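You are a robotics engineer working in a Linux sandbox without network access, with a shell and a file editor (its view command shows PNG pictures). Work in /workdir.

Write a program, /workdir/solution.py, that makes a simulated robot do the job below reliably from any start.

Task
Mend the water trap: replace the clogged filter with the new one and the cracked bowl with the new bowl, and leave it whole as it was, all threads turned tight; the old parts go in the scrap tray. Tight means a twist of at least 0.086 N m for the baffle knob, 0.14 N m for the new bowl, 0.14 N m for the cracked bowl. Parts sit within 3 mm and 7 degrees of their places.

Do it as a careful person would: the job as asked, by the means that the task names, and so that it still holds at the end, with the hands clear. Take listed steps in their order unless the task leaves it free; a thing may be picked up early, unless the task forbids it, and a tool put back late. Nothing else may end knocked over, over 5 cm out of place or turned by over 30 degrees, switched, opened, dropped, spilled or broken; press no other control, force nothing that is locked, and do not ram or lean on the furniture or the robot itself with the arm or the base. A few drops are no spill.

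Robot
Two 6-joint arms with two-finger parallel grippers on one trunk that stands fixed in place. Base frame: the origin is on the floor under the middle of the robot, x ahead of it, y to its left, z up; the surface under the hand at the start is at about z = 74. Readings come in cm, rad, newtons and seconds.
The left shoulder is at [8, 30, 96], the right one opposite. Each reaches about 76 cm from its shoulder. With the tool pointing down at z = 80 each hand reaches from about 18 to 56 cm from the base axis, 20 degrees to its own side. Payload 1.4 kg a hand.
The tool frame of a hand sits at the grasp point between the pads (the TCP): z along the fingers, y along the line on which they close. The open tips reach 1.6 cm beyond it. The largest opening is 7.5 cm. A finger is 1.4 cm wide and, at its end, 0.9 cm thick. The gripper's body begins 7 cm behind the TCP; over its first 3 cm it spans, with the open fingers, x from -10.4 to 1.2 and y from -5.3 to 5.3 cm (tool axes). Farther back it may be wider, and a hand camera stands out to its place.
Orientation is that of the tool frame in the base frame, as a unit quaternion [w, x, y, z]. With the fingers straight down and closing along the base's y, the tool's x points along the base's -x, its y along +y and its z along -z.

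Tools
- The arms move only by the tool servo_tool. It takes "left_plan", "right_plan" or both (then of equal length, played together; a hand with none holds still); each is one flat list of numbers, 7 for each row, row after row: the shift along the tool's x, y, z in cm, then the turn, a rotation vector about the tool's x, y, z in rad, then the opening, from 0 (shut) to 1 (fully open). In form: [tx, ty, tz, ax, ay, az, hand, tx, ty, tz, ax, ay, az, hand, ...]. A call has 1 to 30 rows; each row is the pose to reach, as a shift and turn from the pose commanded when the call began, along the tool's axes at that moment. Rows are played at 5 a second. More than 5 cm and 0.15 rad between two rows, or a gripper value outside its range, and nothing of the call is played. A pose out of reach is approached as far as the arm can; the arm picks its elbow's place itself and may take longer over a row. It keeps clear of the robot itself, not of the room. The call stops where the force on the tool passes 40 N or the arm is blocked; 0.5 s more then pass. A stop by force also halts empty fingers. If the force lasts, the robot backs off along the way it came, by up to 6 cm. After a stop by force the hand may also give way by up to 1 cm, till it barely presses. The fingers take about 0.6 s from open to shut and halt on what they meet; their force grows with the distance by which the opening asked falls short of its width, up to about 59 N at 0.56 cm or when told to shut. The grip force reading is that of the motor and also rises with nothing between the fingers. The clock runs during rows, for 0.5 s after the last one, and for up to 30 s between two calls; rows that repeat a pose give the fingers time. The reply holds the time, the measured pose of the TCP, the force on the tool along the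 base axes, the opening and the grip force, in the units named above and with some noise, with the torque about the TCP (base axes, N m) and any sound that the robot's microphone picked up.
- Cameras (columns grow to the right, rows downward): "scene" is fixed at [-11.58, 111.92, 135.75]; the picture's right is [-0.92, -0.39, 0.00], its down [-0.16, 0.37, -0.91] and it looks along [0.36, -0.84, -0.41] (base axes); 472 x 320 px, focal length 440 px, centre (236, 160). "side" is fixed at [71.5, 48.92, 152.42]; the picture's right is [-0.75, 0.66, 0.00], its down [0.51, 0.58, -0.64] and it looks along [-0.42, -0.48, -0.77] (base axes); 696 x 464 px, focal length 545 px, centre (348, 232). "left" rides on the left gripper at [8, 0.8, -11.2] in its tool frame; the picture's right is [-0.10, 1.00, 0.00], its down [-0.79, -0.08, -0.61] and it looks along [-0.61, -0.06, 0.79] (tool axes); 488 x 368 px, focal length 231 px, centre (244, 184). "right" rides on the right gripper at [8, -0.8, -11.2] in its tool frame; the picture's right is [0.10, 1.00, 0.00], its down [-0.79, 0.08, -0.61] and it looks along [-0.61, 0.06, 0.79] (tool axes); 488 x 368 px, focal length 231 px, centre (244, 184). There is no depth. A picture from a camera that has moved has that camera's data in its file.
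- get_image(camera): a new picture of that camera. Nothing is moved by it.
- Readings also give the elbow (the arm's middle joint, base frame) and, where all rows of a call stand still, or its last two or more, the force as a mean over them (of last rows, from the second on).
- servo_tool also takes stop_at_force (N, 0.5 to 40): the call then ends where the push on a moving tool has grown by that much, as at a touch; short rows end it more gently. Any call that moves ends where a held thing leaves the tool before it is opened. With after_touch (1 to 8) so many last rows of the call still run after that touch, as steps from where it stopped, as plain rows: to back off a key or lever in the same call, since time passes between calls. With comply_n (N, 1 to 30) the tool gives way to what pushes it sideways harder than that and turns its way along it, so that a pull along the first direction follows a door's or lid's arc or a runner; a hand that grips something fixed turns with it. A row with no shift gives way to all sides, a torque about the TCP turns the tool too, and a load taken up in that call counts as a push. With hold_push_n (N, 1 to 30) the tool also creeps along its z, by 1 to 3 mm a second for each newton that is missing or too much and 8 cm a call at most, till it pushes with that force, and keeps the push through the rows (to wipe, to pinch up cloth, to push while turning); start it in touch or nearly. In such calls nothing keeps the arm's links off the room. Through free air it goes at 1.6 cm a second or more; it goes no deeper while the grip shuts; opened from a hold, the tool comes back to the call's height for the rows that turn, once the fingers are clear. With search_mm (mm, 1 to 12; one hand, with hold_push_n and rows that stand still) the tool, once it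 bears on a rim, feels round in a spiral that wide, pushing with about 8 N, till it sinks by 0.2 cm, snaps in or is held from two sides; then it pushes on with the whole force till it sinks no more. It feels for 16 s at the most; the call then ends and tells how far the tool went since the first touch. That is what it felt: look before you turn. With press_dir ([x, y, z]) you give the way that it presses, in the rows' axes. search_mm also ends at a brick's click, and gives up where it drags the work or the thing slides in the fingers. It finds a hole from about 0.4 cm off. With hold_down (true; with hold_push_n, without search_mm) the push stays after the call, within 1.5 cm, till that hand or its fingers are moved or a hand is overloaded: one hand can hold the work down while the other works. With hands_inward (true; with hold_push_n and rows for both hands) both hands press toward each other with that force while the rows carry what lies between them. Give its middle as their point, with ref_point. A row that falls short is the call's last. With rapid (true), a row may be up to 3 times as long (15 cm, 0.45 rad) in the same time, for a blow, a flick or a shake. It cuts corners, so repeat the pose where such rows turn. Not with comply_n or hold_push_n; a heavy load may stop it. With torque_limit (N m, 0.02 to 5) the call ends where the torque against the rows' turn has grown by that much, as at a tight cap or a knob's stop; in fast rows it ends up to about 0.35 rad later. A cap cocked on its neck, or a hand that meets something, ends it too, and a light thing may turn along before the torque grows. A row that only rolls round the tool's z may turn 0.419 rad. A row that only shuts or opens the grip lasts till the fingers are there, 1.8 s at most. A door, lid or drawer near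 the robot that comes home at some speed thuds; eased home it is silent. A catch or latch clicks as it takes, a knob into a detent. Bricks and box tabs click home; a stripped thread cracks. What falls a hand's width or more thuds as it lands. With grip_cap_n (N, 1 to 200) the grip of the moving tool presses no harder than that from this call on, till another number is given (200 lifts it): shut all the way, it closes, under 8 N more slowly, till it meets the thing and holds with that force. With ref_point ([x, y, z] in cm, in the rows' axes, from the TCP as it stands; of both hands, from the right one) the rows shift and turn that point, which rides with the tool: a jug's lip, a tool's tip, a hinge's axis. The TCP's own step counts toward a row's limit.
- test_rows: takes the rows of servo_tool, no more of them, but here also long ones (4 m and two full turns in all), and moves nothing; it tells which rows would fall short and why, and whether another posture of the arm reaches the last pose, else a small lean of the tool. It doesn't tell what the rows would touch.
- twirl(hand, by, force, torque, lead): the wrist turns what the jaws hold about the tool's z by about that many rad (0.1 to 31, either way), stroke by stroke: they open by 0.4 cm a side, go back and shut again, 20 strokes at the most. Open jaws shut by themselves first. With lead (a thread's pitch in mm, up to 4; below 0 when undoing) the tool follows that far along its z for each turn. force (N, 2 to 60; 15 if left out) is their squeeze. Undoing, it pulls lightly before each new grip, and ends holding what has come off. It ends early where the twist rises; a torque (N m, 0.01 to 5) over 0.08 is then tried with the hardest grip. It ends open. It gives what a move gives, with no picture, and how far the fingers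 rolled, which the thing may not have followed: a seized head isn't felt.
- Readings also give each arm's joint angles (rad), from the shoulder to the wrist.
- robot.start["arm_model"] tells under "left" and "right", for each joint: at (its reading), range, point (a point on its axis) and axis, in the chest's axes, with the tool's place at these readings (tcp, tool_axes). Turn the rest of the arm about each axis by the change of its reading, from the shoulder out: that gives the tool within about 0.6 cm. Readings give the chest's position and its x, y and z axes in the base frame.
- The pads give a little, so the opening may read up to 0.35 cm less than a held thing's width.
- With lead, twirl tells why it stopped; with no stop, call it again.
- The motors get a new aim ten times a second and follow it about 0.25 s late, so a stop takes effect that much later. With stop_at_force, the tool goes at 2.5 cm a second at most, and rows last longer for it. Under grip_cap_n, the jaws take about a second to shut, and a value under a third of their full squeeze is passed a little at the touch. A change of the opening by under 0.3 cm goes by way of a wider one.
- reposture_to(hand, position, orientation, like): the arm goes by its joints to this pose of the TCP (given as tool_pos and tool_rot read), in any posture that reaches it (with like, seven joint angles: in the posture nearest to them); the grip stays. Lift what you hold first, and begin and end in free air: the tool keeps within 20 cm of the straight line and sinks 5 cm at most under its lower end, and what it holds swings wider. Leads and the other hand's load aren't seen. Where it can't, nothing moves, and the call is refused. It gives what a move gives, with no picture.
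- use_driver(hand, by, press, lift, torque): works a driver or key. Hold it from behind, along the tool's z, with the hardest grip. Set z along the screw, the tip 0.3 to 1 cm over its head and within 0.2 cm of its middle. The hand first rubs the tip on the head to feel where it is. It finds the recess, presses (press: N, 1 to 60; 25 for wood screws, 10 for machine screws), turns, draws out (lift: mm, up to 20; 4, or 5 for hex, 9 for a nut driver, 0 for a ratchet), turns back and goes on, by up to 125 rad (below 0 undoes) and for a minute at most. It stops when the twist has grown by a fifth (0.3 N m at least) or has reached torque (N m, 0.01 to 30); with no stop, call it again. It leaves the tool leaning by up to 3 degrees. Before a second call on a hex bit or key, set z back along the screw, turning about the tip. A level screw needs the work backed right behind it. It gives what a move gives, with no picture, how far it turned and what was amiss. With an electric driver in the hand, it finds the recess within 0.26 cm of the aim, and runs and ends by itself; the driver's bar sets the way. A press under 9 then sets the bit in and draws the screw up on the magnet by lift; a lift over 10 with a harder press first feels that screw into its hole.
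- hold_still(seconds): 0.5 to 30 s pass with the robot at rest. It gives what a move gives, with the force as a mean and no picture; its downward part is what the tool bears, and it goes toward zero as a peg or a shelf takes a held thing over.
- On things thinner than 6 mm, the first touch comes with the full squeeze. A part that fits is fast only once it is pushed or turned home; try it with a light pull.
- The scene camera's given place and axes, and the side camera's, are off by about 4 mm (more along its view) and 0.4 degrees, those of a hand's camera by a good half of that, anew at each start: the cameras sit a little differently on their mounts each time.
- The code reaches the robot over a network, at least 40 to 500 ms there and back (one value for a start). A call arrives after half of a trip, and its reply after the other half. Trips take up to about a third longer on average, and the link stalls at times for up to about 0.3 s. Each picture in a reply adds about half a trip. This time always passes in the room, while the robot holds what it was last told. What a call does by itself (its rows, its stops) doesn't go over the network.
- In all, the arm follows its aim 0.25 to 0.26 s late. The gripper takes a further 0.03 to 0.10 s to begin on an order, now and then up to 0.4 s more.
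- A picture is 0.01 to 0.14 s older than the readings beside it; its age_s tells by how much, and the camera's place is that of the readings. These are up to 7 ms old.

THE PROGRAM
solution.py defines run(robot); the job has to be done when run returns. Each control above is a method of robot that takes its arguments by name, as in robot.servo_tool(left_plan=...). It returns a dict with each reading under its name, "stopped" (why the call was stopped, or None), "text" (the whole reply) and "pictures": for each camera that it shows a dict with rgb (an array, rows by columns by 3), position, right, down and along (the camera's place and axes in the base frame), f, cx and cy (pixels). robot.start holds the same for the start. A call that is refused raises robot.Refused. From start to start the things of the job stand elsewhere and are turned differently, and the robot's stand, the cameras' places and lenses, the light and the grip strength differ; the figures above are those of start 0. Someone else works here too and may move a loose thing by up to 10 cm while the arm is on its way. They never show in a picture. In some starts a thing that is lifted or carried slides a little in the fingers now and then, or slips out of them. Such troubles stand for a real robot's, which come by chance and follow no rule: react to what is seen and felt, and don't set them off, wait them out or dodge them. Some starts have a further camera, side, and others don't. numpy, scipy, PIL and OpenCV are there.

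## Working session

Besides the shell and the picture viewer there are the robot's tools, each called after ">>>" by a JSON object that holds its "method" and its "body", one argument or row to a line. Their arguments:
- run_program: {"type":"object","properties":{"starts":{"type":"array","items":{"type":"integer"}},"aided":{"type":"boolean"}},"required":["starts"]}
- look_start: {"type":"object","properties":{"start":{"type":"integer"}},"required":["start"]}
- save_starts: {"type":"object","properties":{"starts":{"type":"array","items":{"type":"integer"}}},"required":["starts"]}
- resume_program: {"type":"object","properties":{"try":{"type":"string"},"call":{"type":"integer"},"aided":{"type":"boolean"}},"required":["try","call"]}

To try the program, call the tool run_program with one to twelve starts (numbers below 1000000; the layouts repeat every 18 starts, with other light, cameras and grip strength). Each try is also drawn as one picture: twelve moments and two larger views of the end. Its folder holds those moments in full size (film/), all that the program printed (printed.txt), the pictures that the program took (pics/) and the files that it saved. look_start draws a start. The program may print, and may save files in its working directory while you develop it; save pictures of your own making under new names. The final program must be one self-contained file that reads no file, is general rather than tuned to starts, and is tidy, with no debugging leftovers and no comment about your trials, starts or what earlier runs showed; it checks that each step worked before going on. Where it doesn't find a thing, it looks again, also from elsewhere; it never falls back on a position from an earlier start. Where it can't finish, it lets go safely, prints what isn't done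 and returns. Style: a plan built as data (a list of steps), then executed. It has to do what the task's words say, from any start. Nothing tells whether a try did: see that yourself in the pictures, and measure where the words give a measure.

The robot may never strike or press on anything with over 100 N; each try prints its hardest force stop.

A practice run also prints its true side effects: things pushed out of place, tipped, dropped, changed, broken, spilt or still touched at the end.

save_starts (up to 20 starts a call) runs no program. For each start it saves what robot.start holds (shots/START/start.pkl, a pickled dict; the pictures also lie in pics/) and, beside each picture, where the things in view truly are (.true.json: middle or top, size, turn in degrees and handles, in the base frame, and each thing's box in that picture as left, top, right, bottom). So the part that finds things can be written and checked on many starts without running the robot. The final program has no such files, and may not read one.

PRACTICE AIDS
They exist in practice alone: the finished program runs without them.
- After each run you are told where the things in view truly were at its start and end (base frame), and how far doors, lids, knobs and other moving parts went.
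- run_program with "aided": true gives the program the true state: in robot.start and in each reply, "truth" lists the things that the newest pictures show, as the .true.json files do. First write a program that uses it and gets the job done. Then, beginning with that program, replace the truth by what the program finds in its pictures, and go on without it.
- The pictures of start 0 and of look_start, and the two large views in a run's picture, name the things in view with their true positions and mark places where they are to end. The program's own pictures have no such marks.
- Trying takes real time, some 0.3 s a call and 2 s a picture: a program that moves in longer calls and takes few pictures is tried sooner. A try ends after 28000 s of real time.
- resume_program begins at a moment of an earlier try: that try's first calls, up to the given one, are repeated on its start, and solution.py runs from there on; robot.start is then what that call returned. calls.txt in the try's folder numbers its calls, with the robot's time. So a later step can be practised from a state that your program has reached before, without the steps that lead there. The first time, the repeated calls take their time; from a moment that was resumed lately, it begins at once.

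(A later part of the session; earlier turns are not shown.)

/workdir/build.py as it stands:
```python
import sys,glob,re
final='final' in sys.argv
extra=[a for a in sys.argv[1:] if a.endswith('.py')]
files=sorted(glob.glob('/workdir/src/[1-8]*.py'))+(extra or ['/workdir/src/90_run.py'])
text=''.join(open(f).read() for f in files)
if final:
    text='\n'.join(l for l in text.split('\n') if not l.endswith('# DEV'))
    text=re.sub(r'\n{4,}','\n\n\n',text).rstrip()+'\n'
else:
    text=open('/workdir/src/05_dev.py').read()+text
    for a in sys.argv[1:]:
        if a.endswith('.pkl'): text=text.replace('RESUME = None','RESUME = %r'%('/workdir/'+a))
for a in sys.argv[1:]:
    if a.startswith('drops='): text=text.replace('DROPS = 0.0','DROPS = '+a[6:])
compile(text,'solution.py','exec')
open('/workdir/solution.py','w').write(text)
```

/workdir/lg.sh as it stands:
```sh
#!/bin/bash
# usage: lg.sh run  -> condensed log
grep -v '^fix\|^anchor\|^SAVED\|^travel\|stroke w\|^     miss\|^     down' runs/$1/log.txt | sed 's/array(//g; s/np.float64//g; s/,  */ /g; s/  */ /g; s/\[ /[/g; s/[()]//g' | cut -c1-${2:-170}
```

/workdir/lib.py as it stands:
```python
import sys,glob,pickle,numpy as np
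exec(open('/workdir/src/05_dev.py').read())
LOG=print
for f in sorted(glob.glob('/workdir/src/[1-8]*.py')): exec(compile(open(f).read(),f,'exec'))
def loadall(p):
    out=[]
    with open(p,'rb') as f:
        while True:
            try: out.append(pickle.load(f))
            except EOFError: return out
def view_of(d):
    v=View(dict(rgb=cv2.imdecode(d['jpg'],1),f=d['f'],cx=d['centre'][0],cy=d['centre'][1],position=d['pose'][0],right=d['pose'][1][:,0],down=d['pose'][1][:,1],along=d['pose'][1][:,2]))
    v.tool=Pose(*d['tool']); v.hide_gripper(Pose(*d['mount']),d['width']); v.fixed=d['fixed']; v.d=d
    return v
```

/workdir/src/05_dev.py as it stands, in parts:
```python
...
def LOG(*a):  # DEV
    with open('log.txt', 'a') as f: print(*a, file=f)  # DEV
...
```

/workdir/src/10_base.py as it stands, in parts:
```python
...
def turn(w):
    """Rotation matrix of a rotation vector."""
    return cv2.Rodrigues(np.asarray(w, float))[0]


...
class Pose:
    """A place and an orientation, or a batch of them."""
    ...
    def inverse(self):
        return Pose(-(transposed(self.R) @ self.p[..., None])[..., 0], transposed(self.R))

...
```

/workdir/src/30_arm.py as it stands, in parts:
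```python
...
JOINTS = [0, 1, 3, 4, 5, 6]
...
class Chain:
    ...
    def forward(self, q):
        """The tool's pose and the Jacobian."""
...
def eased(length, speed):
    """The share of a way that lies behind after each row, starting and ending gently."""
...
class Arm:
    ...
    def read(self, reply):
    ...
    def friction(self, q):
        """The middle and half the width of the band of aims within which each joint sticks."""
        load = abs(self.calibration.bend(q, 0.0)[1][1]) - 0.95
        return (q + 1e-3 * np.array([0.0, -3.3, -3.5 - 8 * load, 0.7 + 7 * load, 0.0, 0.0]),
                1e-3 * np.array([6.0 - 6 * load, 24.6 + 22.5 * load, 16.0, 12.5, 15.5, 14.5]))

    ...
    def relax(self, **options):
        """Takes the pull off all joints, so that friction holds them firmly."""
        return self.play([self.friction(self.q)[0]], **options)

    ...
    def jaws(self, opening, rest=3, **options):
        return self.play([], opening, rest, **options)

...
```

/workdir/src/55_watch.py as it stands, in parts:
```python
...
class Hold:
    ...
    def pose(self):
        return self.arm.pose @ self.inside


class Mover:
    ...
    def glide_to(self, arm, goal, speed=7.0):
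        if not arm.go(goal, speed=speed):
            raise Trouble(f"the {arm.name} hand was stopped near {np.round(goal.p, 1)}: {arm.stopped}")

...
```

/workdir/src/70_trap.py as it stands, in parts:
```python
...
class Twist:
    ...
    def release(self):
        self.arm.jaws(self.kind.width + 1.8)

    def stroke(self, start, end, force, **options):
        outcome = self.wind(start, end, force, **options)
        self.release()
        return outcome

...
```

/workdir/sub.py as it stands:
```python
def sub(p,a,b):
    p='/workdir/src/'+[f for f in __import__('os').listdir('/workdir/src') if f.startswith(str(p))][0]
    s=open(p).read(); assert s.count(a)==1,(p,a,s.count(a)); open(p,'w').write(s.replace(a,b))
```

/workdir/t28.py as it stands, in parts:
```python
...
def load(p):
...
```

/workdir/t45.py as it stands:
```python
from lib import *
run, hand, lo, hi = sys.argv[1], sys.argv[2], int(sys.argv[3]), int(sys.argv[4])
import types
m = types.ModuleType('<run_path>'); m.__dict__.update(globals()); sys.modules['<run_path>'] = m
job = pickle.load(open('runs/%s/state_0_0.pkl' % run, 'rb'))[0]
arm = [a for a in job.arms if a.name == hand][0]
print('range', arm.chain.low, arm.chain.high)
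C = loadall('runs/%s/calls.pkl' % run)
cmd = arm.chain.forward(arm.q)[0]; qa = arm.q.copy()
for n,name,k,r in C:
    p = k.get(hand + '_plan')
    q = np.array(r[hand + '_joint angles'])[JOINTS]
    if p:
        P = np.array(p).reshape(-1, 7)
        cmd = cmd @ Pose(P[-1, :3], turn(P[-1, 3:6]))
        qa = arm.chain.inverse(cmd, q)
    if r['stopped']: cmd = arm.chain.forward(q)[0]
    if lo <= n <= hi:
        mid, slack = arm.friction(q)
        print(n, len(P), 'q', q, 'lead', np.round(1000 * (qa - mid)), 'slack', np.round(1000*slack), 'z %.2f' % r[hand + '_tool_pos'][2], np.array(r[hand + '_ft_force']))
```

```bash
cd /workdir && python3 t45.py 037_start100 right 37 52; python3 t45.py 037_start105 right 368 384; grep -n -A8 'out of reach' runs/037_start100/log.txt | cut -c1-150;  grep -n -B5 -A14 'out of reach' runs/037_start105/log.txt | cut -c1-150
```

```text
range [-2.58 -1.54  0.24 -1.54  0.03 -2.06] [3.02 2.06 3.05 1.54 3.11 2.06]
37 7 q [ 0.59  0.92  1.13  1.1   1.59 -0.96] lead [ -6.  25.  21. -17.  -9.   4.] slack [ 5. 29. 16. 12. 16. 14.] z 81.95 [-1.5  0.5  1.6]
39 17 q [0.48 1.02 0.95 1.19 1.61 0.36] lead [ -8. -37.  19. -15.   7.  11.] slack [ 5. 30. 16. 12. 16. 14.] z 81.83 [ 4.3  1.6 -0.1]
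40 3 q [0.48 1.02 0.95 1.19 1.61 0.36] lead [ -6. -35.  19. -15.   5.  10.] slack [ 5. 30. 16. 12. 16. 14.] z 81.83 [6.1 3.5 0.5]
41 19 q [ 0.55  1.02  0.95  1.19  1.59 -0.37] lead [  9. -41.  30. -21. -14. -23.] slack [ 5. 30. 16. 12. 16. 14.] z 82.01 [ 5.3  3.2 -0.5]
42 3 q [ 0.54  1.02  0.95  1.19  1.6  -0.37] lead [ 11. -44.  32. -24. -16. -25.] slack [ 5. 30. 16. 12. 16. 14.] z 81.94 [-3.1 -0.7 -1. ]
43 25 q [0.44 0.78 1.37 1.03 1.63 1.98] lead [ -1. -60.  75. -81. -10. -29.] slack [ 5. 27. 16. 12. 16. 14.] z 81.96 [ 5.5  2.  -1. ]
44 3 q [0.44 0.78 1.38 1.02 1.63 1.98] lead [ -1. -56.  70. -76. -10. -29.] slack [ 5. 27. 16. 12. 16. 14.] z 81.96 [ 4.7  2.8 -0.4]
45 30 q [ 0.61  0.87  1.22  1.09  1.61 -1.4 ] lead [  5. -81. 105. -84. -19. -82.] slack [ 5. 28. 16. 12. 16. 14.] z 82.56 [4.7 3.1 0.3]
46 8 q [ 0.6   0.77  1.38  1.02  1.62 -1.95] lead [-12. -67.  87. -77. -10. -58.] slack [ 5. 27. 16. 12. 16. 14.] z 82.56 [ 4.7  3.5 -0.5]
47 3 q [ 0.6   0.77  1.38  1.02  1.62 -1.95] lead [-12. -69.  87. -79. -10. -58.] slack [ 5. 27. 16. 12. 16. 14.] z 82.50 [-1.   0.8 -1. ]
49 30 q [0.43 0.87 1.22 1.1  1.62 1.46] lead [-13. -58.  69. -77.  -8. -19.] slack [ 5. 28. 16. 12. 16. 14.] z 82.05 [5.4 3.  0.3]
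50 8 q [0.44 0.78 1.37 1.03 1.63 1.98] lead [ -1. -61.  73. -79. -11. -27.] slack [ 5. 27. 16. 12. 16. 14.] z 81.86 [ 5.9  2.5 -0.7]
51 3 q [0.44 0.78 1.38 1.02 1.63 1.98] lead [ -1. -55.  62. -66. -14. -32.] slack [ 5. 27. 16. 12. 16. 14.] z 81.88 [ 1.8  0.7 -0.1]
52 30 q [ 0.61  0.86  1.22  1.09  1.61 -1.41] lead [  4. -80.  99. -77. -24. -70.] slack [ 5. 28. 16. 12. 16. 14.] z 82.50 [ 5.7  3.4 -1.1]
range [-2.58 -1.54  0.24 -1.54  0.03 -2.06] [3.02 2.06 3.05 1.54 3.11 2.06]
369 16 q [ 0.76  0.47  1.82  0.84  1.54 -0.35] lead [ -9.  25. -20.  15.  10.  15.] slack [ 7. 23. 16. 12. 16. 14.] z 83.62 [-3.8 -3.2  0.4]
370 3 q [ 0.76  0.48  1.81  0.84  1.55 -0.35] lead [ -8.  20. -13.  10.   5.  13.] slack [ 7. 23. 16. 12. 16. 14.] z 83.62 [-3.2 -1.8  0. ]
371 30 q [0.71 0.49 1.8  0.85 1.54 0.02] lead [-9.  9.  3.  4. -4. 44.] slack [ 6. 23. 16. 12. 16. 14.] z 83.63 [-0.8 -0.1  0.3]
372 25 q [0.67 0.47 1.83 0.83 1.55 0.32] lead [-12. -20.  16.  -6.   5.  56.] slack [ 7. 23. 16. 12. 16. 14.] z 83.71 [ 4.2  3.3 -0.6]
373 3 q [0.68 0.47 1.83 0.83 1.55 0.32] lead [-13. -22.  16.  -8.   7.  57.] slack [ 7. 23. 16. 12. 16. 14.] z 83.64 [ 0.9 -0.4  0.4]
374 12 q [ 0.76  0.49  1.8   0.86  1.52 -0.37] lead [  1. -35.  29. -34.  -4.  47.] slack [ 6. 23. 16. 12. 16. 14.] z 83.59 [ 3.8  3.  -0.4]
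375 3 q [ 0.76  0.49  1.8   0.86  1.52 -0.38] lead [  1. -35.  29. -34.  -4.  53.] slack [ 6. 23. 16. 12. 16. 14.] z 83.59 [ 3.7  2.9 -0.5]
376 30 q [ 0.75  0.49  1.8   0.86  1.53 -0.36] lead [-59.  12.  -2.  -8.  24. 439.] slack [ 6. 23. 16. 12. 16. 14.] z 83.54 [ 0.3 -0.1  0.6]
377 30 q [ 0.76  0.49  1.8   0.86  1.53 -0.36] lead [-61.  12.  -2.  -8.  24. 439.] slack [ 6. 23. 16. 12. 16. 14.] z 83.54 [ 0.5 -0.2  0. ]
378 30 q [ 0.76  0.49  1.8   0.86  1.53 -0.36] lead [-61.  12.  -2.  -8.  24. 439.] slack [ 6. 23. 16. 12. 16. 14.] z 83.54 [0.4 0.1 0.2]
379 3 q [ 0.76  0.49  1.8   0.86  1.53 -0.36] lead [-3.  3.  3. -0.  0.  0.] slack [ 6. 23. 16. 12. 16. 14.] z 83.54 [-0.5  0.3  0.4]
380 6 q [ 0.77  0.47  1.82  0.84  1.54 -0.46] lead [  8. -25.  19. -18.  10. -14.] slack [ 7. 23. 16. 12. 16. 14.] z 83.67 [ 3.5  2.6 -0.8]
381 7 q [ 0.77  0.41  1.74  0.98  1.53 -0.46] lead [  8. -28. -15.  14. -14.   3.] slack [ 7. 23. 16. 12. 16. 14.] z 87.50 [ 0.3 -0.4 -3. ]
382 4 q [ 0.78  0.42  1.75  0.97  1.54 -0.51] lead [  5.   1.  22. -20.  10. -16.] slack [ 7. 23. 16. 12. 16. 14.] z 87.36 [1.9 0.7 1.2]
384 30 q [0.59 0.23 2.01 0.9  1.54 1.75] lead [ -6. -19.  14. -14.  -2.  24.] slack [ 7. 20. 16. 12. 16. 14.] z 87.42 [ 3.1  2.3 -0.8]
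53:   [42 servo_tool t=121] None ["right hand out of reach, approached as far as the arm can: row 1 (row 1: the arm can't take that pose from this pos
54-   stroke w 4.11 rolled 4.08 [0.08 0.19 0.2 ] lag -46 [0.02, 0.04, -0.05]
55-fix right pw 0.86 n 1063 surprise 4 [0.1  0.01 0.11] [-0.03 -0.31 -0.01]
56-   stroke w 4.10 rolled 4.08 [0.1  0.13 0.06] lag -46 [0.06, 0.01, -0.08]
57-fix right pw 0.86 n 1053 surprise 1 [0.03 0.05 0.04] [ 0.14 -0.04 -0.  ]
58-   stroke w 4.03 rolled 4.08 [0.04 0.07 0.11] lag -43 [-0.01, 0.07, -0.03]
59-fix right pw 0.84 n 1096 surprise 1 [-0.01  0.06 -0.02] [0.03 0.07 0.01]
60-fix right pw 0.83 n 1038 surprise 31 [ 0.2  -0.17  0.03] [ 0.09 -0.14 -0.21]
61-   head 249 [-0.02 -0.04 -0.05] risen 0.157 still 0.112 rise [0.33 0.23 1.87] E[0.49 0.   0.05] t0
303-fix right pw 0.79 n 894 surprise 0 [ 0.01  0.   -0.01] [ 0.01  0.05 -0.04]
304-   [364 servo_tool t=977] stopped in row 6 (right hand): the torque grew by the amount asked; the commanded pose is now the measured one []
305-   stroke w 2.53 rolled -0.38 [-0.08  0.1  -0.01] lag -2 [-0.04, -0.03, 0.0]
306-fix right pw 0.85 n 1250 surprise 6 [ 0.12 -0.09 -0.04] [-0.07 -0.05 -0.23]
307-   stroke w 2.41 rolled -0.76 [ 0.07 -0.02  0.01] lag 52 [0.03, 0.03, 0.38]
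308:   [373 servo_tool t=1007] None ["right hand out of reach, approached as far as the arm can: row 1 (row 1: the arm can't take that pose from this 
309-   [376 servo_tool t=1014] stopped in row 6 (right hand): the torque grew by the amount asked; the commanded pose is now the measured one []
310-   stroke w 2.47 rolled 0.01 [-0.01 -0.1  -0.08] lag -0 [-0.01, 0.02, 0.03]
311-travel right [-5.01  1.46 11.99] yaw 1.2 lift 1 short 0.00
312-fix right pw 0.86 n 861 surprise 3 [ 0.01 -0.05  0.07] [-0.01  0.09 -0.19]
313-travel right [-5.01  1.46 11.99] yaw -1.3 lift 1 short 0.00
314-fix right pw 0.81 n 1060 surprise 1 [-0.04  0.02  0.  ] [-0.06 -0.07  0.07]
315-spot scrap tray 0.00 None None
316-spot new bowl 0.00 None None
317-   gauge baffle knob q 0.88 shown 2.00 (array([0.06, 0.03, 6.59]), array([-0.02,  0.01]), 'E[ 0.04 -0.01 -0.02] t0')
318-===== 10 put the new bowl on the trap
319-SAVED 10 at call 386 t=1031 cpu 92
320-choose new bowl 5.81 ('right', array([-0.55, 19.64,  3.75]), array([ 0.,  0., -1.]), 2.2)
321-travel right [-0.55 19.64 10.5 ] yaw 2.6 lift 2 short 0.00
322-fix right pw 0.77 n 853 surprise 1 [0.04 0.03 0.01] [ 0.01  0.07 -0.07]
```

```bash
cd /workdir && cat > t46.py <<'E'
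from lib import *
import types, re
m = types.ModuleType('<run_path>'); m.__dict__.update(globals()); sys.modules['<run_path>'] = m
for run in sorted(sum([glob.glob('runs/%s_*' % r) for r in sys.argv[1].split(',')], [])):
    job = pickle.load(open('%s/state_0_0.pkl' % run, 'rb'))[0]
    C = loadall('%s/calls.pkl' % run); log = open(run + '/log.txt').read()
    out = []
    for arm in job.arms:
        hand = arm.name; cmd = arm.chain.forward(arm.q)[0]
        for n,name,k,r in C:
            p = k.get(hand + '_plan'); q = np.array(r[hand + '_joint angles'])[JOINTS]
            if name == 'reposture_to' and k['hand'] == hand:
                w,x,y,z = k['orientation']; cmd = Pose(np.array(k['position']), Rotation.from_quat([x,y,z,w]).as_matrix())
            if p and not r['stopped']:
                P = np.array(p).reshape(-1, 7); cmd = cmd @ Pose(P[-1, :3], turn(P[-1, 3:6]))
                mid, slack = arm.friction(q); ex = np.abs(arm.chain.inverse(cmd, q) - mid) - slack
                out.append((round(1000 * ex[:5].max()), int(ex[:5].argmax()), n, len(P)))
    G = np.array([[float(v) for v in g.split()] for g in re.findall(r'rolled \S+ \[([^\]]*)\]', log)])
    print(run[5:], sorted(out)[::-1][:4], 'stroke z', G[:,2].min(), G[:,2].max(), 'xy %.2f' % np.hypot(*G[:,:2].T).max(), 'OOR' * ('out of reach' in log))
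E
python3 t46.py 036,037,038,041
```

```text
036_start57 [(22, 1, 394, 8), (21, 1, 407, 8), (21, 1, 379, 8), (15, 2, 2, 19)] stroke z -0.19 0.2 xy 0.21 
036_start61 [(21, 3, 215, 4), (21, 2, 368, 6), (17, 3, 331, 30), (17, 2, 345, 30)] stroke z -0.24 0.09 xy 0.32 
036_start62 [(28, 3, 257, 4), (27, 3, 61, 4), (21, 3, 256, 4), (21, 3, 60, 4)] stroke z -0.3 0.18 xy 0.34 
036_start63 [(25, 1, 228, 8), (22, 1, 285, 8), (20, 3, 247, 4), (17, 3, 246, 4)] stroke z -0.16 0.15 xy 0.18 
036_start65 [(23, 3, 225, 4), (23, 1, 255, 8), (16, 1, 403, 9), (13, 1, 402, 9)] stroke z -0.15 0.11 xy 0.24 
036_start68 [(18, 2, 66, 30), (17, 4, 203, 4), (17, 1, 304, 30), (16, 1, 283, 30)] stroke z -0.41 0.1 xy 0.26 
037_start100 [(147, 2, 230, 13), (113, 2, 232, 8), (110, 2, 263, 5), (106, 2, 234, 6)] stroke z -0.35 0.2 xy 0.37 OOR
037_start101 [(31, 3, 226, 4), (26, 3, 225, 4), (25, 1, 265, 8), (17, 3, 268, 4)] stroke z -0.12 0.15 xy 0.29 
037_start102 [(20, 1, 411, 8), (14, 3, 221, 4), (14, 2, 138, 6), (14, 2, 88, 3)] stroke z -0.19 0.17 xy 0.17 
037_start103 [(14, 2, 69, 8), (11, 2, 417, 30), (11, 2, 325, 30), (10, 3, 59, 8)] stroke z -0.17 0.13 xy 0.21 
037_start104 [(34, 3, 224, 4), (24, 4, 204, 4), (23, 4, 202, 24), (20, 4, 246, 6)] stroke z -0.16 0.1 xy 0.27 OOR
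037_start105 [(21, 3, 375, 3), (21, 3, 374, 12), (20, 1, 284, 8), (16, 3, 64, 4)] stroke z -0.22 0.15 xy 0.26 OOR
037_start106 [(14, 3, 75, 14), (14, 2, 284, 6), (12, 2, 186, 18), (11, 3, 129, 30)] stroke z -0.17 0.07 xy 0.35 
037_start107 [(20, 2, 200, 7), (20, 1, 497, 8), (19, 1, 451, 8), (18, 2, 101, 30)] stroke z -0.36 0.24 xy 0.25 
037_start108 [(24, 1, 252, 8), (23, 3, 212, 4), (16, 1, 385, 9), (15, 1, 386, 9)] stroke z -0.16 0.08 xy 0.18 
037_start109 [(35, 3, 212, 4), (20, 3, 211, 4), (12, 2, 247, 10), (11, 2, 166, 5)] stroke z -0.17 0.07 xy 0.33 
037_start110 [(22, 2, 1860, 15), (21, 2, 1399, 14), (21, 2, 630, 17), (21, 2, 498, 17)] stroke z -0.18 0.12 xy 0.17 
037_start111 [(24, 2, 348, 7), (17, 2, 36, 7), (13, 2, 98, 30), (12, 3, 371, 5)] stroke z -0.21 0.16 xy 0.40 
038_start107 [(29, 2, 212, 8), (17, 2, 259, 7), (15, 3, 106, 30), (15, 2, 366, 6)] stroke z -0.29 0.13 xy 0.29 
038_start110 [(26, 1, 277, 9), (25, 1, 295, 9), (24, 1, 253, 8), (19, 2, 2, 19)] stroke z -0.21 0.12 xy 0.34 
038_start128 [(28, 3, 234, 4), (24, 2, 85, 19), (22, 3, 233, 4), (15, 2, 164, 30)] stroke z -0.24 0.24 xy 0.45 
038_start146 [(25, 3, 221, 4), (19, 2, 81, 8), (16, 1, 244, 7), (15, 2, 445, 15)] stroke z -0.17 0.07 xy 0.19 
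041_start202 [(16, 3, 223, 4), (16, 1, 266, 8), (12, 3, 182, 6), (11, 2, 44, 5)] stroke z -0.21 -0.04 xy 0.18 
041_start203 [(24, 3, 229, 4), (21, 3, 228, 4), (16, 1, 70, 4), (14, 3, 69, 4)] stroke z -0.29 0.06 xy 0.22 
041_start204 [(174, 2, 95, 6), (158, 2, 615, 18), (158, 2, 93, 23), (155, 2, 519, 18)] stroke z -0.09 1.31 xy 0.50 OOR
041_start205 [(17, 1, 72, 4), (16, 3, 338, 30), (15, 3, 310, 30), (15, 2, 289, 30)] stroke z -0.09 0.07 xy 0.42 
041_start206 [(25, 1, 240, 9), (21, 1, 255, 9), (16, 1, 254, 9), (15, 1, 71, 4)] stroke z -0.17 -0.01 xy 0.27 
041_start207 [(21, 3, 220, 4), (15, 2, 232, 8), (14, 3, 219, 4), (11, 1, 217, 8)] stroke z -0.23 0.02 xy 0.13 
041_start208 [(16, 2, 219, 4), (15, 3, 377, 9), (14, 3, 161, 30), (14, 3, 119, 30)] stroke z -0.21 0.24 xy 0.24 
041_start209 [(28, 3, 233, 4), (18, 1, 268, 8), (16, 3, 232, 4), (16, 2, 201, 8)] stroke z -0.08 0.14 xy 0.51 
041_start210 [(24, 3, 235, 4), (23, 4, 236, 4), (22, 1, 424, 8), (21, 1, 409, 8)] stroke z -0.21 0.18 xy 0.21 
041_start211 [(37, 3, 225, 4), (24, 3, 224, 4), (14, 2, 2, 17), (13, 2, 464, 30)] stroke z -0.17 0.05 xy 0.31 
041_start212 [(22, 4, 223, 4), (22, 2, 236, 8), (21, 4, 224, 4), (21, 4, 211, 4)] stroke z -0.3 0.08 xy 0.22 
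041_start213 [(32, 3, 227, 4), (20, 1, 266, 8), (16, 3, 226, 4), (14, 2, 41, 1)] stroke z -0.18 -0.0 xy 0.28 
```

```bash
cd /workdir && python3 - <<'E'
from sub import sub
sub(30, '''            if self.stopped:
                self.settle()
                return False
            if "out of reach" in self.reply["text"]:
                self.aim, self.unsure = np.clip(aim, middle - slack, middle + slack), np.ones(6)
                return False
        return True

    def settle(self):
        """Makes the pose at which the arm rests after a stop the commanded one."""
        self.read(self.robot.hold_still(seconds=0.6))
        self.aim = self.q.copy()
        tool = self.chain.forward(self.q)[0]
        x, y, z, w = Rotation.from_matrix(tool.R).as_quat().tolist()
        try:
            self.read(self.robot.reposture_to(hand=self.name, position=tool.p.tolist(), orientation=[w, x, y, z],
                                              like=self.reply[self.name + "_joint angles"]))
        except self.robot.Refused:
            self.unsure = np.ones(6)
''', '''            astray = (np.abs(aim - middle) - slack)[:5].max() > 0.06
            if astray: LOG('ASTRAY', np.round(1000 * (aim - middle)), self.stopped)  # DEV
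            if self.stopped or astray or "out of reach" in self.reply["text"]:
                self.settle()
                return False
        return True

    def settle(self):
        """Makes the pose at which the arm has come to rest the commanded one."""
        self.read(self.robot.hold_still(seconds=0.6))
        rest, (middle, slack) = self.q.copy(), self.friction(self.q)
        tool = self.chain.forward(rest)[0]
        x, y, z, w = Rotation.from_matrix(tool.R).as_quat().tolist()
        try:
            self.read(self.robot.reposture_to(hand=self.name, position=tool.p.tolist(), orientation=[w, x, y, z],
                                              like=self.reply[self.name + "_joint angles"]))
            self.aim = rest
        except self.robot.Refused:
            LOG('REFUSED settle')  # DEV
            self.aim, self.unsure = rest if self.stopped else np.clip(self.aim, middle - slack, middle + slack), np.ones(6)
''')
sub(30, '"""Sends the motors\' aims as rows. False where the call was stopped."""', '"""Sends the motors\' aims as rows. False where the arm was stopped or fell short of them."""')
sub(70, '''    def release(self):
        self.arm.jaws(''', '''    def release(self):
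        self.arm.relax(rest=0)
        self.arm.jaws(''')
sub(60, '''        self.glide_to(arm, down, speed=3.0)
        return False
''', '''        for _ in range(3):
            if arm.pose.p[2] > down.p[2] + 0.15:
                self.glide_to(arm, down, speed=3.0)
        return False
''')
E
grep -n 'stopped' src/*.py | grep -v DEV | cut -c1-170
```

```text
src/30_arm.py:163:        self.stopped = None
src/30_arm.py:251:        """Sends the motors' aims as rows. False where the arm was stopped or fell short of them."""
src/30_arm.py:271:            self.stopped = self.reply["stopped"]
src/30_arm.py:274:            if self.stopped or astray or "out of reach" in self.reply["text"]:
src/30_arm.py:291:            self.aim, self.unsure = rest if self.stopped else np.clip(self.aim, middle - slack, middle + slack), np.ones(6)
src/55_watch.py:79:        if arm.stopped:
src/55_watch.py:80:            raise Trouble(f"the {arm.name} arm was stopped on its way: {arm.stopped}")
src/55_watch.py:85:            raise Trouble(f"the {arm.name} hand was stopped near {np.round(goal.p, 1)}: {arm.stopped}")
src/70_trap.py:31:            raise Trouble(f"the {arm.name} hand was stopped beside the trap: {arm.stopped}")
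src/70_trap.py:37:        return abs(self.yaw - start) / (2 * np.pi), "torque" in (arm.stopped or "")
```

```bash
cd /workdir && python3 - <<'E'
from lib import *
for L in (8.0, 8.6, 9.0): print(L, [len(eased(L, s)) for s in (1.5, 1.7, 1.8)])
import re
for run in sorted(glob.glob('runs/03[678]_*') + glob.glob('runs/041_*')):
    C = loadall(run + '/calls.pkl'); s = ''
    for n,name,k,r in C:
        if k.get('torque_limit') in (0.172, 0.28):
            h = 'left' if 'left_plan' in k else 'right'
            s += ' %s%s:%.2f' % ('K' if k['torque_limit'] < 0.2 else 'B', (re.findall(r'row (\d+)', r['stopped'] or '') or ['-'])[0], r[h + '_ft_torque'][2])
    print(run[5:], s)
E
```

```text
8.0 [28, 24, 23]
8.6 [30, 26, 25]
9.0 [31, 27, 26]
036_start57  K13:-0.01 B22:0.06
036_start61  K23:0.05 B22:0.11
036_start62  K30:0.05 B14:0.11
036_start63  K19:0.00 B13:0.09
036_start65  K-:0.30 K-:0.41 K5:0.07 B25:0.16
036_start68  K-:0.27 K-:0.39 K4:0.09 B12:0.12
037_start100  K15:0.11 B20:0.11
037_start101  K29:0.05 B22:0.09
037_start102  K-:0.32 K-:0.50 K4:0.10 B15:0.14
037_start103  K-:0.32 K-:0.33 K4:0.06 B16:0.06
037_start104  K-:0.28 K-:0.44 K5:0.06 B12:0.10
037_start105  K-:0.25 K-:0.38 K6:0.07 B11:0.16
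037_start106  K24:-0.05 B15:0.08
037_start107  K21:0.09 B22:0.11
037_start108  K12:0.00 B12:0.06
037_start109  K11:-0.04 B14:0.11
037_start110 
037_start111  K-:0.38 K-:0.35 K4:0.07 B21:0.07
038_start107  K-:0.20 K-:0.36 K4:0.07 B-:0.55 B-:0.29 B5:0.16
038_start110  K-:0.29 K-:0.23 K5:0.09 B14:0.06
038_start128  K9:0.00 B15:0.13
038_start146  K20:0.03 B16:0.14
041_start202 
041_start203 
041_start204 
041_start205  K23:0.04 B21:0.11
041_start206 
041_start207 
041_start208  K30:0.06 B20:0.14
041_start209  K15:0.03 B17:0.12
041_start210  K19:0.09 B21:0.14
041_start211  K-:0.37 K-:0.41 K5:0.03 B17:0.09
041_start212  K12:0.00 B13:0.10
041_start213 
```

```bash
cd /workdir && python3 - <<'E'
from sub import sub
sub(70, '''                    self.stroke(self.middle + 0.4, self.middle - 0.4, force, speed=1.5, torque_limit=2 * kind.tight)[1]
                    for force in (kind.force, kind.force + 15.0)):''', '''                    self.stroke(self.middle + 0.2, self.middle - 0.2, force, speed=1.6, torque_limit=2 * kind.tight)[1]
                    for force in (kind.force, kind.force, kind.force + 15.0)):''')
E
python3 build.py
```

```text
(no output)
```

>>> {"method": "run_program", "body": {
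  "starts": [204,222,202,203,206,207,213],
  "aided": true
}}

```text
start 204: the program ran to its end; ended at 1448 s after 544 calls; force stops 0; side effects: none; picture: runs/042_start204/film.png
truly, at the start (base frame, cm): new filter middle [38.6, 3.2, 76.2], turned -84.0 degrees; new bowl middle [36.9, 26.2, 76.1], turned 1.0 degrees; cracked bowl middle [45.5, 1.5, 81.6], turned -90.0 degrees; scrap tray top [46.0, -13.0, 75.4], turned -90.0 degrees; scrap tray middle [46.0, -13.0, 76.2], turned -90.0 degrees; water trap head middle [45.0, 1.5, 78.7], turned -90.0 degrees; repair board middle [50.5, 0.0, 75.0], turned -90.0 degrees
truly, at the end (base frame, cm): swirl vane middle [45.5, 1.5, 78.6], turned -92.0 degrees; new filter middle [45.4, 1.6, 80.4], turned -81.0 degrees; baffle knob middle [45.5, 1.5, 82.3], turned 10.0 degrees; new bowl middle [45.5, 1.5, 81.6], turned -35.0 degrees; cracked bowl middle [42.3, -11.5, 79.0], turned 21.0 degrees; scrap tray top [46.0, -13.0, 75.4], turned -90.0 degrees; scrap tray middle [46.0, -13.0, 76.2], turned -90.0 degrees
The water trap is mended.

start 222: the program ran to its end; ended at 1508 s after 501 calls; force stops 0; side effects: none; picture: runs/042_start222/film.png
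truly, at the start (base frame, cm): new filter middle [38.6, 3.2, 76.2], turned -84.0 degrees; new bowl middle [36.9, 26.2, 76.1], turned 1.0 degrees; cracked bowl middle [45.5, 1.5, 81.6], turned -90.0 degrees; scrap tray top [46.0, -13.0, 75.4], turned -90.0 degrees; scrap tray middle [46.0, -13.0, 76.2], turned -90.0 degrees; water trap head middle [45.0, 1.5, 78.7], turned -90.0 degrees; repair board middle [50.5, 0.0, 75.0], turned -90.0 degrees
truly, at the end (base frame, cm): swirl vane middle [45.5, 1.5, 78.6], turned -91.0 degrees; new filter middle [45.4, 1.5, 80.4], turned -83.0 degrees; baffle knob middle [45.5, 1.5, 82.3], turned 1.0 degrees; new bowl middle [45.5, 1.5, 81.6], turned -37.0 degrees; clogged filter middle [48.5, -12.8, 76.6], turned -121.0 degrees; cracked bowl middle [42.5, -11.7, 79.0], turned -131.0 degrees; scrap tray top [46.0, -13.0, 75.4], turned -90.0 degrees; scrap tray middle [46.0, -13.0, 76.2], turned -90.0 degrees
The water trap is mended.

start 202: the program ran to its end; ended at 1364 s after 525 calls; force stops 0; side effects: none; picture: runs/042_start202/film.png
truly, at the start (base frame, cm): new filter middle [42.9, -3.0, 76.2], turned -83.0 degrees; new bowl middle [45.6, 28.6, 77.6], turned 124.0 degrees; cracked bowl middle [40.5, 6.5, 81.6], turned -90.0 degrees; scrap tray top [52.2, 10.7, 75.4], turned 172.0 degrees; water trap head middle [40.0, 6.5, 78.7], turned -90.0 degrees; repair board middle [45.5, 5.0, 75.0], turned -90.0 degrees; scrap tray middle [52.2, 10.7, 76.2], turned 172.0 degrees
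truly, at the end (base frame, cm): swirl vane middle [40.5, 6.6, 78.6], turned -92.0 degrees; new filter middle [40.5, 6.6, 80.4], turned -69.0 degrees; baffle knob middle [40.5, 6.5, 82.3], turned 1.0 degrees; new bowl middle [40.5, 6.5, 81.6], turned 121.0 degrees; clogged filter middle [50.2, 9.0, 76.6], turned -165.0 degrees; cracked bowl middle [52.9, 14.3, 79.0], turned 19.0 degrees; scrap tray top [52.2, 10.7, 75.4], turned 172.0 degrees
The water trap is mended.

start 203: the program ran to its end; ended at 1262 s after 485 calls; force stops 0; side effects: none; picture: runs/042_start203/film.png
truly, at the start (base frame, cm): new filter middle [40.0, 33.7, 75.2], turned 122.0 degrees; new bowl middle [36.4, 21.1, 78.6], turned -33.0 degrees; cracked bowl middle [40.5, 11.5, 81.6], turned -90.0 degrees; scrap tray top [41.0, -3.0, 75.4], turned -90.0 degrees; scrap tray middle [41.0, -3.0, 76.2], turned -90.0 degrees; water trap head middle [40.0, 11.5, 78.7], turned -90.0 degrees; repair board middle [45.5, 10.0, 75.0], turned -90.0 degrees; trap leaflet middle [72.1, 9.6, 87.3], turned -91.0 degrees
truly, at the end (base frame, cm): new filter middle [40.4, 11.5, 80.4], turned 119.0 degrees; baffle knob middle [40.4, 11.5, 82.3], turned 37.0 degrees; new bowl middle [40.4, 11.5, 81.6], turned -34.0 degrees; clogged filter middle [43.7, -2.8, 76.6], turned 3.0 degrees; cracked bowl middle [37.1, -2.9, 79.0], turned -176.0 degrees; scrap tray top [41.0, -3.0, 75.4], turned -90.0 degrees; water trap head middle [40.0, 11.5, 78.7], turned -91.0 degrees
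The water trap is mended.

start 206: the program ran to its end; ended at 1634 s after 578 calls; force stops 0; side effects: none; picture: runs/042_start206/film.png
truly, at the start (base frame, cm): new filter middle [40.2, 24.4, 76.2], turned 71.0 degrees; new bowl middle [42.8, 14.4, 78.6], turned 171.0 degrees; cracked bowl middle [35.5, 11.5, 81.6], turned -90.0 degrees; scrap tray top [36.0, -3.0, 75.4], turned -90.0 degrees; scrap tray middle [36.0, -3.0, 76.2], turned -90.0 degrees; water trap head middle [35.0, 11.5, 78.7], turned -90.0 degrees; repair board middle [40.5, 10.0, 75.0], turned -90.0 degrees
truly, at the end (base frame, cm): swirl vane middle [35.5, 11.5, 78.6], turned -90.0 degrees; new filter middle [35.5, 11.5, 80.4], turned 30.0 degrees; baffle knob middle [35.5, 11.5, 82.3], turned -12.0 degrees; new bowl middle [35.5, 11.5, 81.6], turned 170.0 degrees; clogged filter middle [32.1, -2.7, 76.6], turned 179.0 degrees; cracked bowl middle [37.4, -3.1, 79.0], turned 107.0 degrees; scrap tray top [35.5, -2.8, 75.4], turned -91.0 degrees; water trap head middle [35.0, 11.5, 78.7], turned -91.0 degrees; repair board middle [40.5, 10.0, 75.0], turned -90.0 degrees
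The water trap is mended.

start 207: the program ran to its end; ended at 1386 s after 507 calls; force stops 0; side effects: none; picture: runs/042_start207/film.png
truly, at the start (base frame, cm): new filter middle [40.9, 6.5, 76.2], turned 25.0 degrees; new bowl middle [38.8, -4.4, 78.6], turned 83.0 degrees; cracked bowl middle [30.5, -3.5, 81.6], turned -90.0 degrees; scrap tray top [31.0, -18.0, 75.4], turned -90.0 degrees; water trap head middle [30.0, -3.5, 78.7], turned -90.0 degrees; scrap tray middle [31.0, -18.0, 76.2], turned -90.0 degrees; repair board middle [35.5, -5.0, 75.0], turned -90.0 degrees; trap leaflet middle [65.5, -5.1, 87.3], turned -90.0 degrees
truly, at the end (base frame, cm): swirl vane middle [30.4, -3.5, 78.6], turned -91.0 degrees; new filter middle [30.5, -3.5, 80.4], turned -23.0 degrees; baffle knob middle [30.5, -3.5, 82.3], turned -77.0 degrees; new bowl middle [30.5, -3.5, 81.6], turned 83.0 degrees; clogged filter middle [28.3, -16.6, 76.6], turned -30.0 degrees; cracked bowl middle [34.6, -18.0, 79.0], turned 130.0 degrees; scrap tray top [31.0, -18.0, 75.4], turned -90.0 degrees; scrap tray middle [31.0, -18.0, 76.2], turned -90.0 degrees; water trap head middle [30.0, -3.5, 78.7], turned -91.0 degrees; repair board middle [35.5, -5.0, 75.0], turned -90.0 degrees
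The water trap is mended.

start 213: the program ran to its end; ended at 1249 s after 480 calls; force stops 0; side effects: none; picture: runs/042_start213/film.png
truly, at the start (base frame, cm): new filter middle [39.9, -7.2, 76.2], turned 138.0 degrees; new bowl middle [34.8, 9.7, 78.6], turned 51.0 degrees; cracked bowl middle [30.5, -8.5, 81.6], turned -90.0 degrees; scrap tray top [31.0, -23.0, 75.4], turned -90.0 degrees; water trap head middle [30.0, -8.5, 78.7], turned -90.0 degrees; repair board middle [35.5, -10.0, 75.0], turned -90.0 degrees; scrap tray middle [31.0, -23.0, 76.2], turned -90.0 degrees
truly, at the end (base frame, cm): swirl vane middle [30.5, -8.6, 78.6], turned -92.0 degrees; new filter middle [30.5, -8.5, 80.4], turned 137.0 degrees; baffle knob middle [30.5, -8.5, 82.3], turned -67.0 degrees; new bowl middle [30.5, -8.5, 81.6], turned 6.0 degrees; clogged filter middle [28.4, -21.4, 76.6], turned -46.0 degrees; cracked bowl middle [35.1, -23.1, 79.0], turned 161.0 degrees; scrap tray top [31.0, -23.0, 75.4], turned -90.0 degrees; scrap tray middle [31.0, -23.0, 76.2], turned -90.0 degrees; water trap head middle [30.1, -8.5, 78.7], turned -91.0 degrees; repair board middle [35.5, -10.0, 75.0], turned -90.0 degrees
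The water trap is mended.
```

```bash
cd /workdir; cat > t47.py <<'E'
from lib import *
import re
for run in sorted(sum([glob.glob('runs/%s_*' % r) for r in sys.argv[1].split(',')], [])):
    C = loadall(run + '/calls.pkl'); s = ''
    for n,name,k,r in C:
        if k.get('torque_limit') in (0.172, 0.28):
            h = 'left' if 'left_plan' in k else 'right'
            s += ' %s%s/%d:%.2f' % ('K' if k['torque_limit'] < 0.2 else 'B', (re.findall(r'row (\d+)', r['stopped'] or '') or ['-'])[0], len(k[h + '_plan']) // 7, r[h + '_ft_torque'][2])
    print(run[5:], s)
E
python3 t47.py 042; grep -n 'TROUBLE\|SLID\|NOTICED\|^search\|heard\|out of reach\|ASTRAY\|REFUSED\|left the tool' runs/042*/log.txt | grep -v 'search scrap tray \[' | cut -c1-200; ./lg.sh 042_start206 150 | grep -v 'None None' | sed -n 1,75p
```

```text
042_start202  K-/27:0.31 K4/27:0.05 B18/27:0.08
042_start203  K-/27:0.28 K4/27:0.04 B-/27:0.58 B5/27:0.10
042_start204  K15/27:0.05 B21/27:0.07
042_start206  K20/27:0.04 B24/27:0.09
042_start207  K17/27:-0.02 B12/27:0.13
042_start213  K15/27:-0.01 B12/27:0.08
042_start222  K-/27:0.28 K4/27:0.03 B21/27:0.08
runs/042_start202/log.txt:281:ASTRAY [  218.   -14.   -12.    -3.   -29. -3016.] stopped in row 6 (left hand): the torque grew by the amount asked; the commanded pose is now the measured one
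runs/042_start202/log.txt:360:ASTRAY [  207.    40.   -99.    27.   -29. -3410.] stopped in row 4 (left hand): the torque grew by the amount asked; the commanded pose is now the measured one
runs/042_start203/log.txt:267:ASTRAY [  227.   -68.    73.   -31.   -21. -2572.] stopped in row 10 (left hand): the torque grew by the amount asked; the commanded pose is now the measured one
runs/042_start203/log.txt:346:ASTRAY [  227.    37.   -95.    24.   -23. -3306.] stopped in row 4 (left hand): the torque grew by the amount asked; the commanded pose is now the measured one
runs/042_start204/log.txt:74:SLID? cracked bowl sunk 0.62 tipped 0.64 (array([ 0.  , -0.08, -0.28,  0.  , -0.  , -0.  ]), 'E[ 0.06 -0.   -0.07] t1')
runs/042_start204/log.txt:80:SLID? cracked bowl sunk 0.59 tipped 0.60 (array([-0.12,  0.13, -0.48,  0.02,  0.02, -0.  ]), 'E[-0.03 -0.04  0.05] t12')
runs/042_start204/log.txt:305:ASTRAY [   82.  -151.   241.   -46.  -154. -1905.] stopped in row 16 (left hand): the torque grew by the amount asked; the commanded pose is now the measured one
runs/042_start204/log.txt:386:ASTRAY [  108.    -0.   -43.   -18.  -216. -3269.] stopped in row 5 (left hand): the torque grew by the amount asked; the commanded pose is now the measured one
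runs/042_start206/log.txt:197:SLID? clogged filter sunk 0.76 tipped 0.81 (array([-0.04, -0.02, -0.28, -0.  ,  0.  ,  0.  ]), 'E[ 0.03 -0.03  0.03] t0')
runs/042_start206/log.txt:364:ASTRAY [  251.   -40.    36.   -27.   -20. -2689.] stopped in row 9 (left hand): the torque grew by the amount asked; the commanded pose is now the measured one
runs/042_start206/log.txt:445:ASTRAY [  249.    38.   -79.     6.   -26. -3219.] stopped in row 4 (left hand): the torque grew by the amount asked; the commanded pose is now the measured one
runs/042_start207/log.txt:297:ASTRAY [-239.    5.  -26.    4.   18. 2800.] stopped in row 8 (right hand): the torque grew by the amount asked; the commanded pose is now the measured one
runs/042_start207/log.txt:376:ASTRAY [-227.   66. -120.   33.   21. 3254.] stopped in row 4 (right hand): the torque grew by the amount asked; the commanded pose is now the measured one
runs/042_start213/log.txt:281:ASTRAY [-266.  -30.   29.  -18.   28. 2715.] stopped in row 9 (right hand): the torque grew by the amount asked; the commanded pose is now the measured one
runs/042_start213/log.txt:358:ASTRAY [-264.   40.  -68.   10.   31. 3206.] stopped in row 4 (right hand): the torque grew by the amount asked; the commanded pose is now the measured one
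runs/042_start222/log.txt:78:SLID? cracked bowl sunk 0.67 tipped 0.70 (array([-0.11,  0.1 , -0.53,  0.02,  0.02,  0.  ]), 'E[-0.08 -0.03  0.  ] t13')
runs/042_start222/log.txt:297:ASTRAY [   83.  -144.   229.   -40.  -168. -1992.] stopped in row 15 (left hand): the torque grew by the amount asked; the commanded pose is now the measured one
runs/042_start222/log.txt:377:ASTRAY [  104.    -7.   -35.    -4.  -225. -3265.] stopped in row 5 (left hand): the torque grew by the amount asked; the commanded pose is now the measured one
===== 0 find the trap the tray and the new parts
no fix right pw 0.59
spot cracked bowl 1.57 [-5.01 1.48 3.05] [0.01 0. 1. ] E[0.02 -0.01 0.03] t0
spot scrap tray 3.04 [-4.55 -13.02 -0.2 ] [-0.02 -0.03 1. ] E[-0.08 -0.05 -0.2 ] t0
spot new bowl 1.19 [2.32 4.4 -0.03] [0. 0. 1.] E[0.02 -0. -0.06] t0
spot new filter 0.75 [-0.27 14.41 -0.02] [-0. 0.01 1. ] E[0.03 0.02 -0.02] t0
===== 1 unscrew the cracked bowl
 gauge cracked bowl q 0.51 shown 2.00 [0.03 0.06 3.06] [-0. -0.01] 'E[0.01 0.02 0.04] t0'
strokes left 0.0 -2.6733127600046016 1.4766872399953834
 head 175 [-0.05 0.01 0.4 ] risen 0.074 still 0.134 rise [0.01 -0.06 0.46] E[0.51 0.02 -0.45] t1
 head 203 [0. 0. 0.] risen 0.185 still 0.097 rise [-0.03 -0.01 0.58] E[0.51 0.02 0.05] t0
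 in hand cracked bowl q 0.55 of 0.53 shift 0.03 err E[0. 0.18 -0.16] t0 w 4.10
===== 2 put the cracked bowl in the scrap tray
 in hand cracked bowl q 0.62 of 0.53 shift 0.03 err E[0.13 0.1 -0.25] t0 w 4.10
 confirm scrap tray q 0.48 shown 0.59 [0.06 -0.18 -0.02] 'E[-0. -0.31 -0.02] t0'
 confirm cracked bowl q 0.74 shown 1.00 [-0.08 -0.21 0.04] 'E[-0.03 -0.03 0.02] t0'
===== 3 unscrew the baffle knob
spot new filter 0.02 [-0.25 14.41 0.01] [0. -0. 1.] E[0.05 0. 0.01] t0
 gauge baffle knob q 0.86 shown 2.00 [-0.02 0.01 6.57] [-0. 0.] 'E[-0.01 0.03 -0.04] t0'
strokes left 0.0 -2.674596556176164 1.4754034438238215
 head 408 [0. 0. 0.] risen 0.094 still 0.047 rise [0. -0.02 0.47] E[0.39 0.03 0.05] t0
 in hand baffle knob q 0.75 of 0.74 shift 0.01 err E[0.04 0.13 -0.17] t1 w 2.46
===== 4 set the baffle knob aside
 in hand baffle knob q 0.76 of 0.74 shift 0.01 err E[0.01 0.12 -0.19] t1 w 2.46
 confirm baffle knob q 0.90 shown 1.00 [-0.05 -0.3 0.01] 'E[0.05 -0.01 0.01] t0'
===== 5 put the clogged filter in the scrap tray
choose clogged filter 5.83 'left' [-5.14 1.55 6.45] [0. 0. -1.] 2.2 0.0
 confirm clogged filter q 0.65 shown 0.95 [-0. 0.11 0. ] 'E[-0.01 0.08 0. ] t0'
 confirm clogged filter q 0.81 shown 0.95 [0.01 0.01 0.02] 'E[0.01 0.09 0.02] t0'
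 confirm clogged filter q 0.67 shown 0.95 [0. 0.02 -0.01] 'E[0.01 0.1 -0.01] t0'
 at the part miss [0.05 -0.06 0.11]
 gripped clogged filter 1.84
 confirm clogged filter q 0.78 shown 0.95 [-0.08 -0.03 0.03] 'E[-0.05 -0.01 0.03] t0'
 in hand clogged filter q 0.84 of 0.73 shift 0.02 err E[-0.11 0.02 0.01] t0 w 1.84
 in hand clogged filter q 0.76 of 0.73 shift 0.02 err E[0.11 -0.02 0.02] t0 w 1.80
 confirm scrap tray q 0.33 shown 0.60 [-0.37 0.25 -0.25] 'E[-0.37 -0.12 -0.25] t0'
search scrap tray [-4.5 -13.31 1.2 ]
no fix right pw 0.56
spot scrap tray 2.45 [-4.74 -13.17 0.12] [-0. 0.04 1. ] E[-0.25 -0.12 0.12] t0
 in hand clogged filter q 0.71 of 0.73 shift 0.12 err E[0.09 -0.01 0.3 ] t0 w 1.80
SLID? clogged filter sunk 0.76 tipped 0.81 [-0.04 -0.02 -0.28 -0. 0. 0. ] 'E[0.03 -0.03 0.03] t0'
 confirm scrap tray q 0.30 shown 0.60 [-0.8 0.05 -0.24] 'E[-1.05 -0.12 -0.24] t0'
search scrap tray [-4.75 -13.12 1.2 ]
spot scrap tray 0.12 [-5.67 -13.04 -0.38] [-0. 0.01 1. ] E[-1.17 -0.02 -0.38] t0
no fix right pw 0.53
spot scrap tray 0.52 [-5.75 -13.13 -0.14] [-0.01 -0.01 1. ] E[-1.26 -0.14 -0.14] t0
 in hand clogged filter q 0.82 of 0.76 shift 0.01 err E[-0.01 0.01 -0.02] t0 w 1.80
 confirm scrap tray q 0.82 shown 0.64 [0.99 0.13 -0.24] 'E[-0.26 0. -0.24] t0'
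 confirm clogged filter q 0.93 shown 1.00 [-0.1 0.33 -0.05] 'E[-0.03 -0.1 -0.05] t0'
===== 6 measure the bare stud
 gauge trap head q 0.62 shown 2.00 [0.04 0.02 0.06] [-0. -0.] 'E[0.42 0.05 0.11] t0'
===== 7 put the new filter on the stud
choose new filter 5.52 'left' [-0.17 14.39 2.26] [-0.29 0.08 -0.96] 2.2 0.0
 confirm new filter q 0.93 shown 1.00 [0.03 0.03 0.01] 'E[0.04 0.04 0.01] t0'
 confirm new filter q 0.93 shown 1.00 [-0. -0.01 0.03] 'E[0.03 0.04 0.03] t0'
 confirm new filter q 0.86 shown 1.00 [0.01 -0.01 0.02] 'E[0.02 0.04 0.02] t0'
 at the part miss [0.25 -0.02 0. ]
 gripped new filter 1.86
 confirm new filter q 0.70 shown 1.00 [0.02 -0.04 -0.02] 'E[0.02 0.05 -0.02] t0'
 in hand new filter q 0.71 of 0.70 shift 0.01 err E[0.03 0.05 -0.06] t0 w 1.86
 in hand new filter q 0.80 of 0.70 shift 0.01 err E[-0.02 -0. -0.01] t1 w 1.86
 in hand new filter q 0.79 of 0.70 shift 0.01 err E[0.06 -0.05 -0.01] t0 w 1.86
 in hand new filter q 0.81 of 0.70 shift 0.01 err E[0.07 -0.06 -0.02] t1 w 1.86
 dipped [0.03 -0.02 -0.06]
 dipped [-0.13 0.04 -0.83]
 in hand new filter q 0.80 of 0.70 shift 0.01 err E[0.05 -0.07 0.02] t1 w 1.86
 gauge new filter q 0.74 shown 1.90 [-0.04 -0.03 4.18] [0. -0.] 'E[-0.02 0.01 -0.02] t0'
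===== 8 put the baffle knob on the stud
choose baffle knob 5.93 'left' [-6.95 11.72 1.96] [-0.29 -0.08 -0.96] 2.2 0.0
 confirm baffle knob q 0.97 shown 1.00 [0.02 0.03 -0.01] 'E[0.06 0.02 -0.01] t0'
 confirm baffle knob q 0.86 shown 1.00 [0.01 -0.01 0.02] 'E[0.06 0.01 0.01] t0'
 confirm baffle knob q 0.79 shown 1.00 [-0.01 0.01 0.03] 'E[0.04 0.01 0.03] t0'
 at the part miss [0.2 0.07 0.13]
 gripped baffle knob 2.51
 confirm baffle knob q 0.67 shown 1.00 [0.03 -0.03 0.03] 'E[-0.03 0.05 0.02] t0'
```

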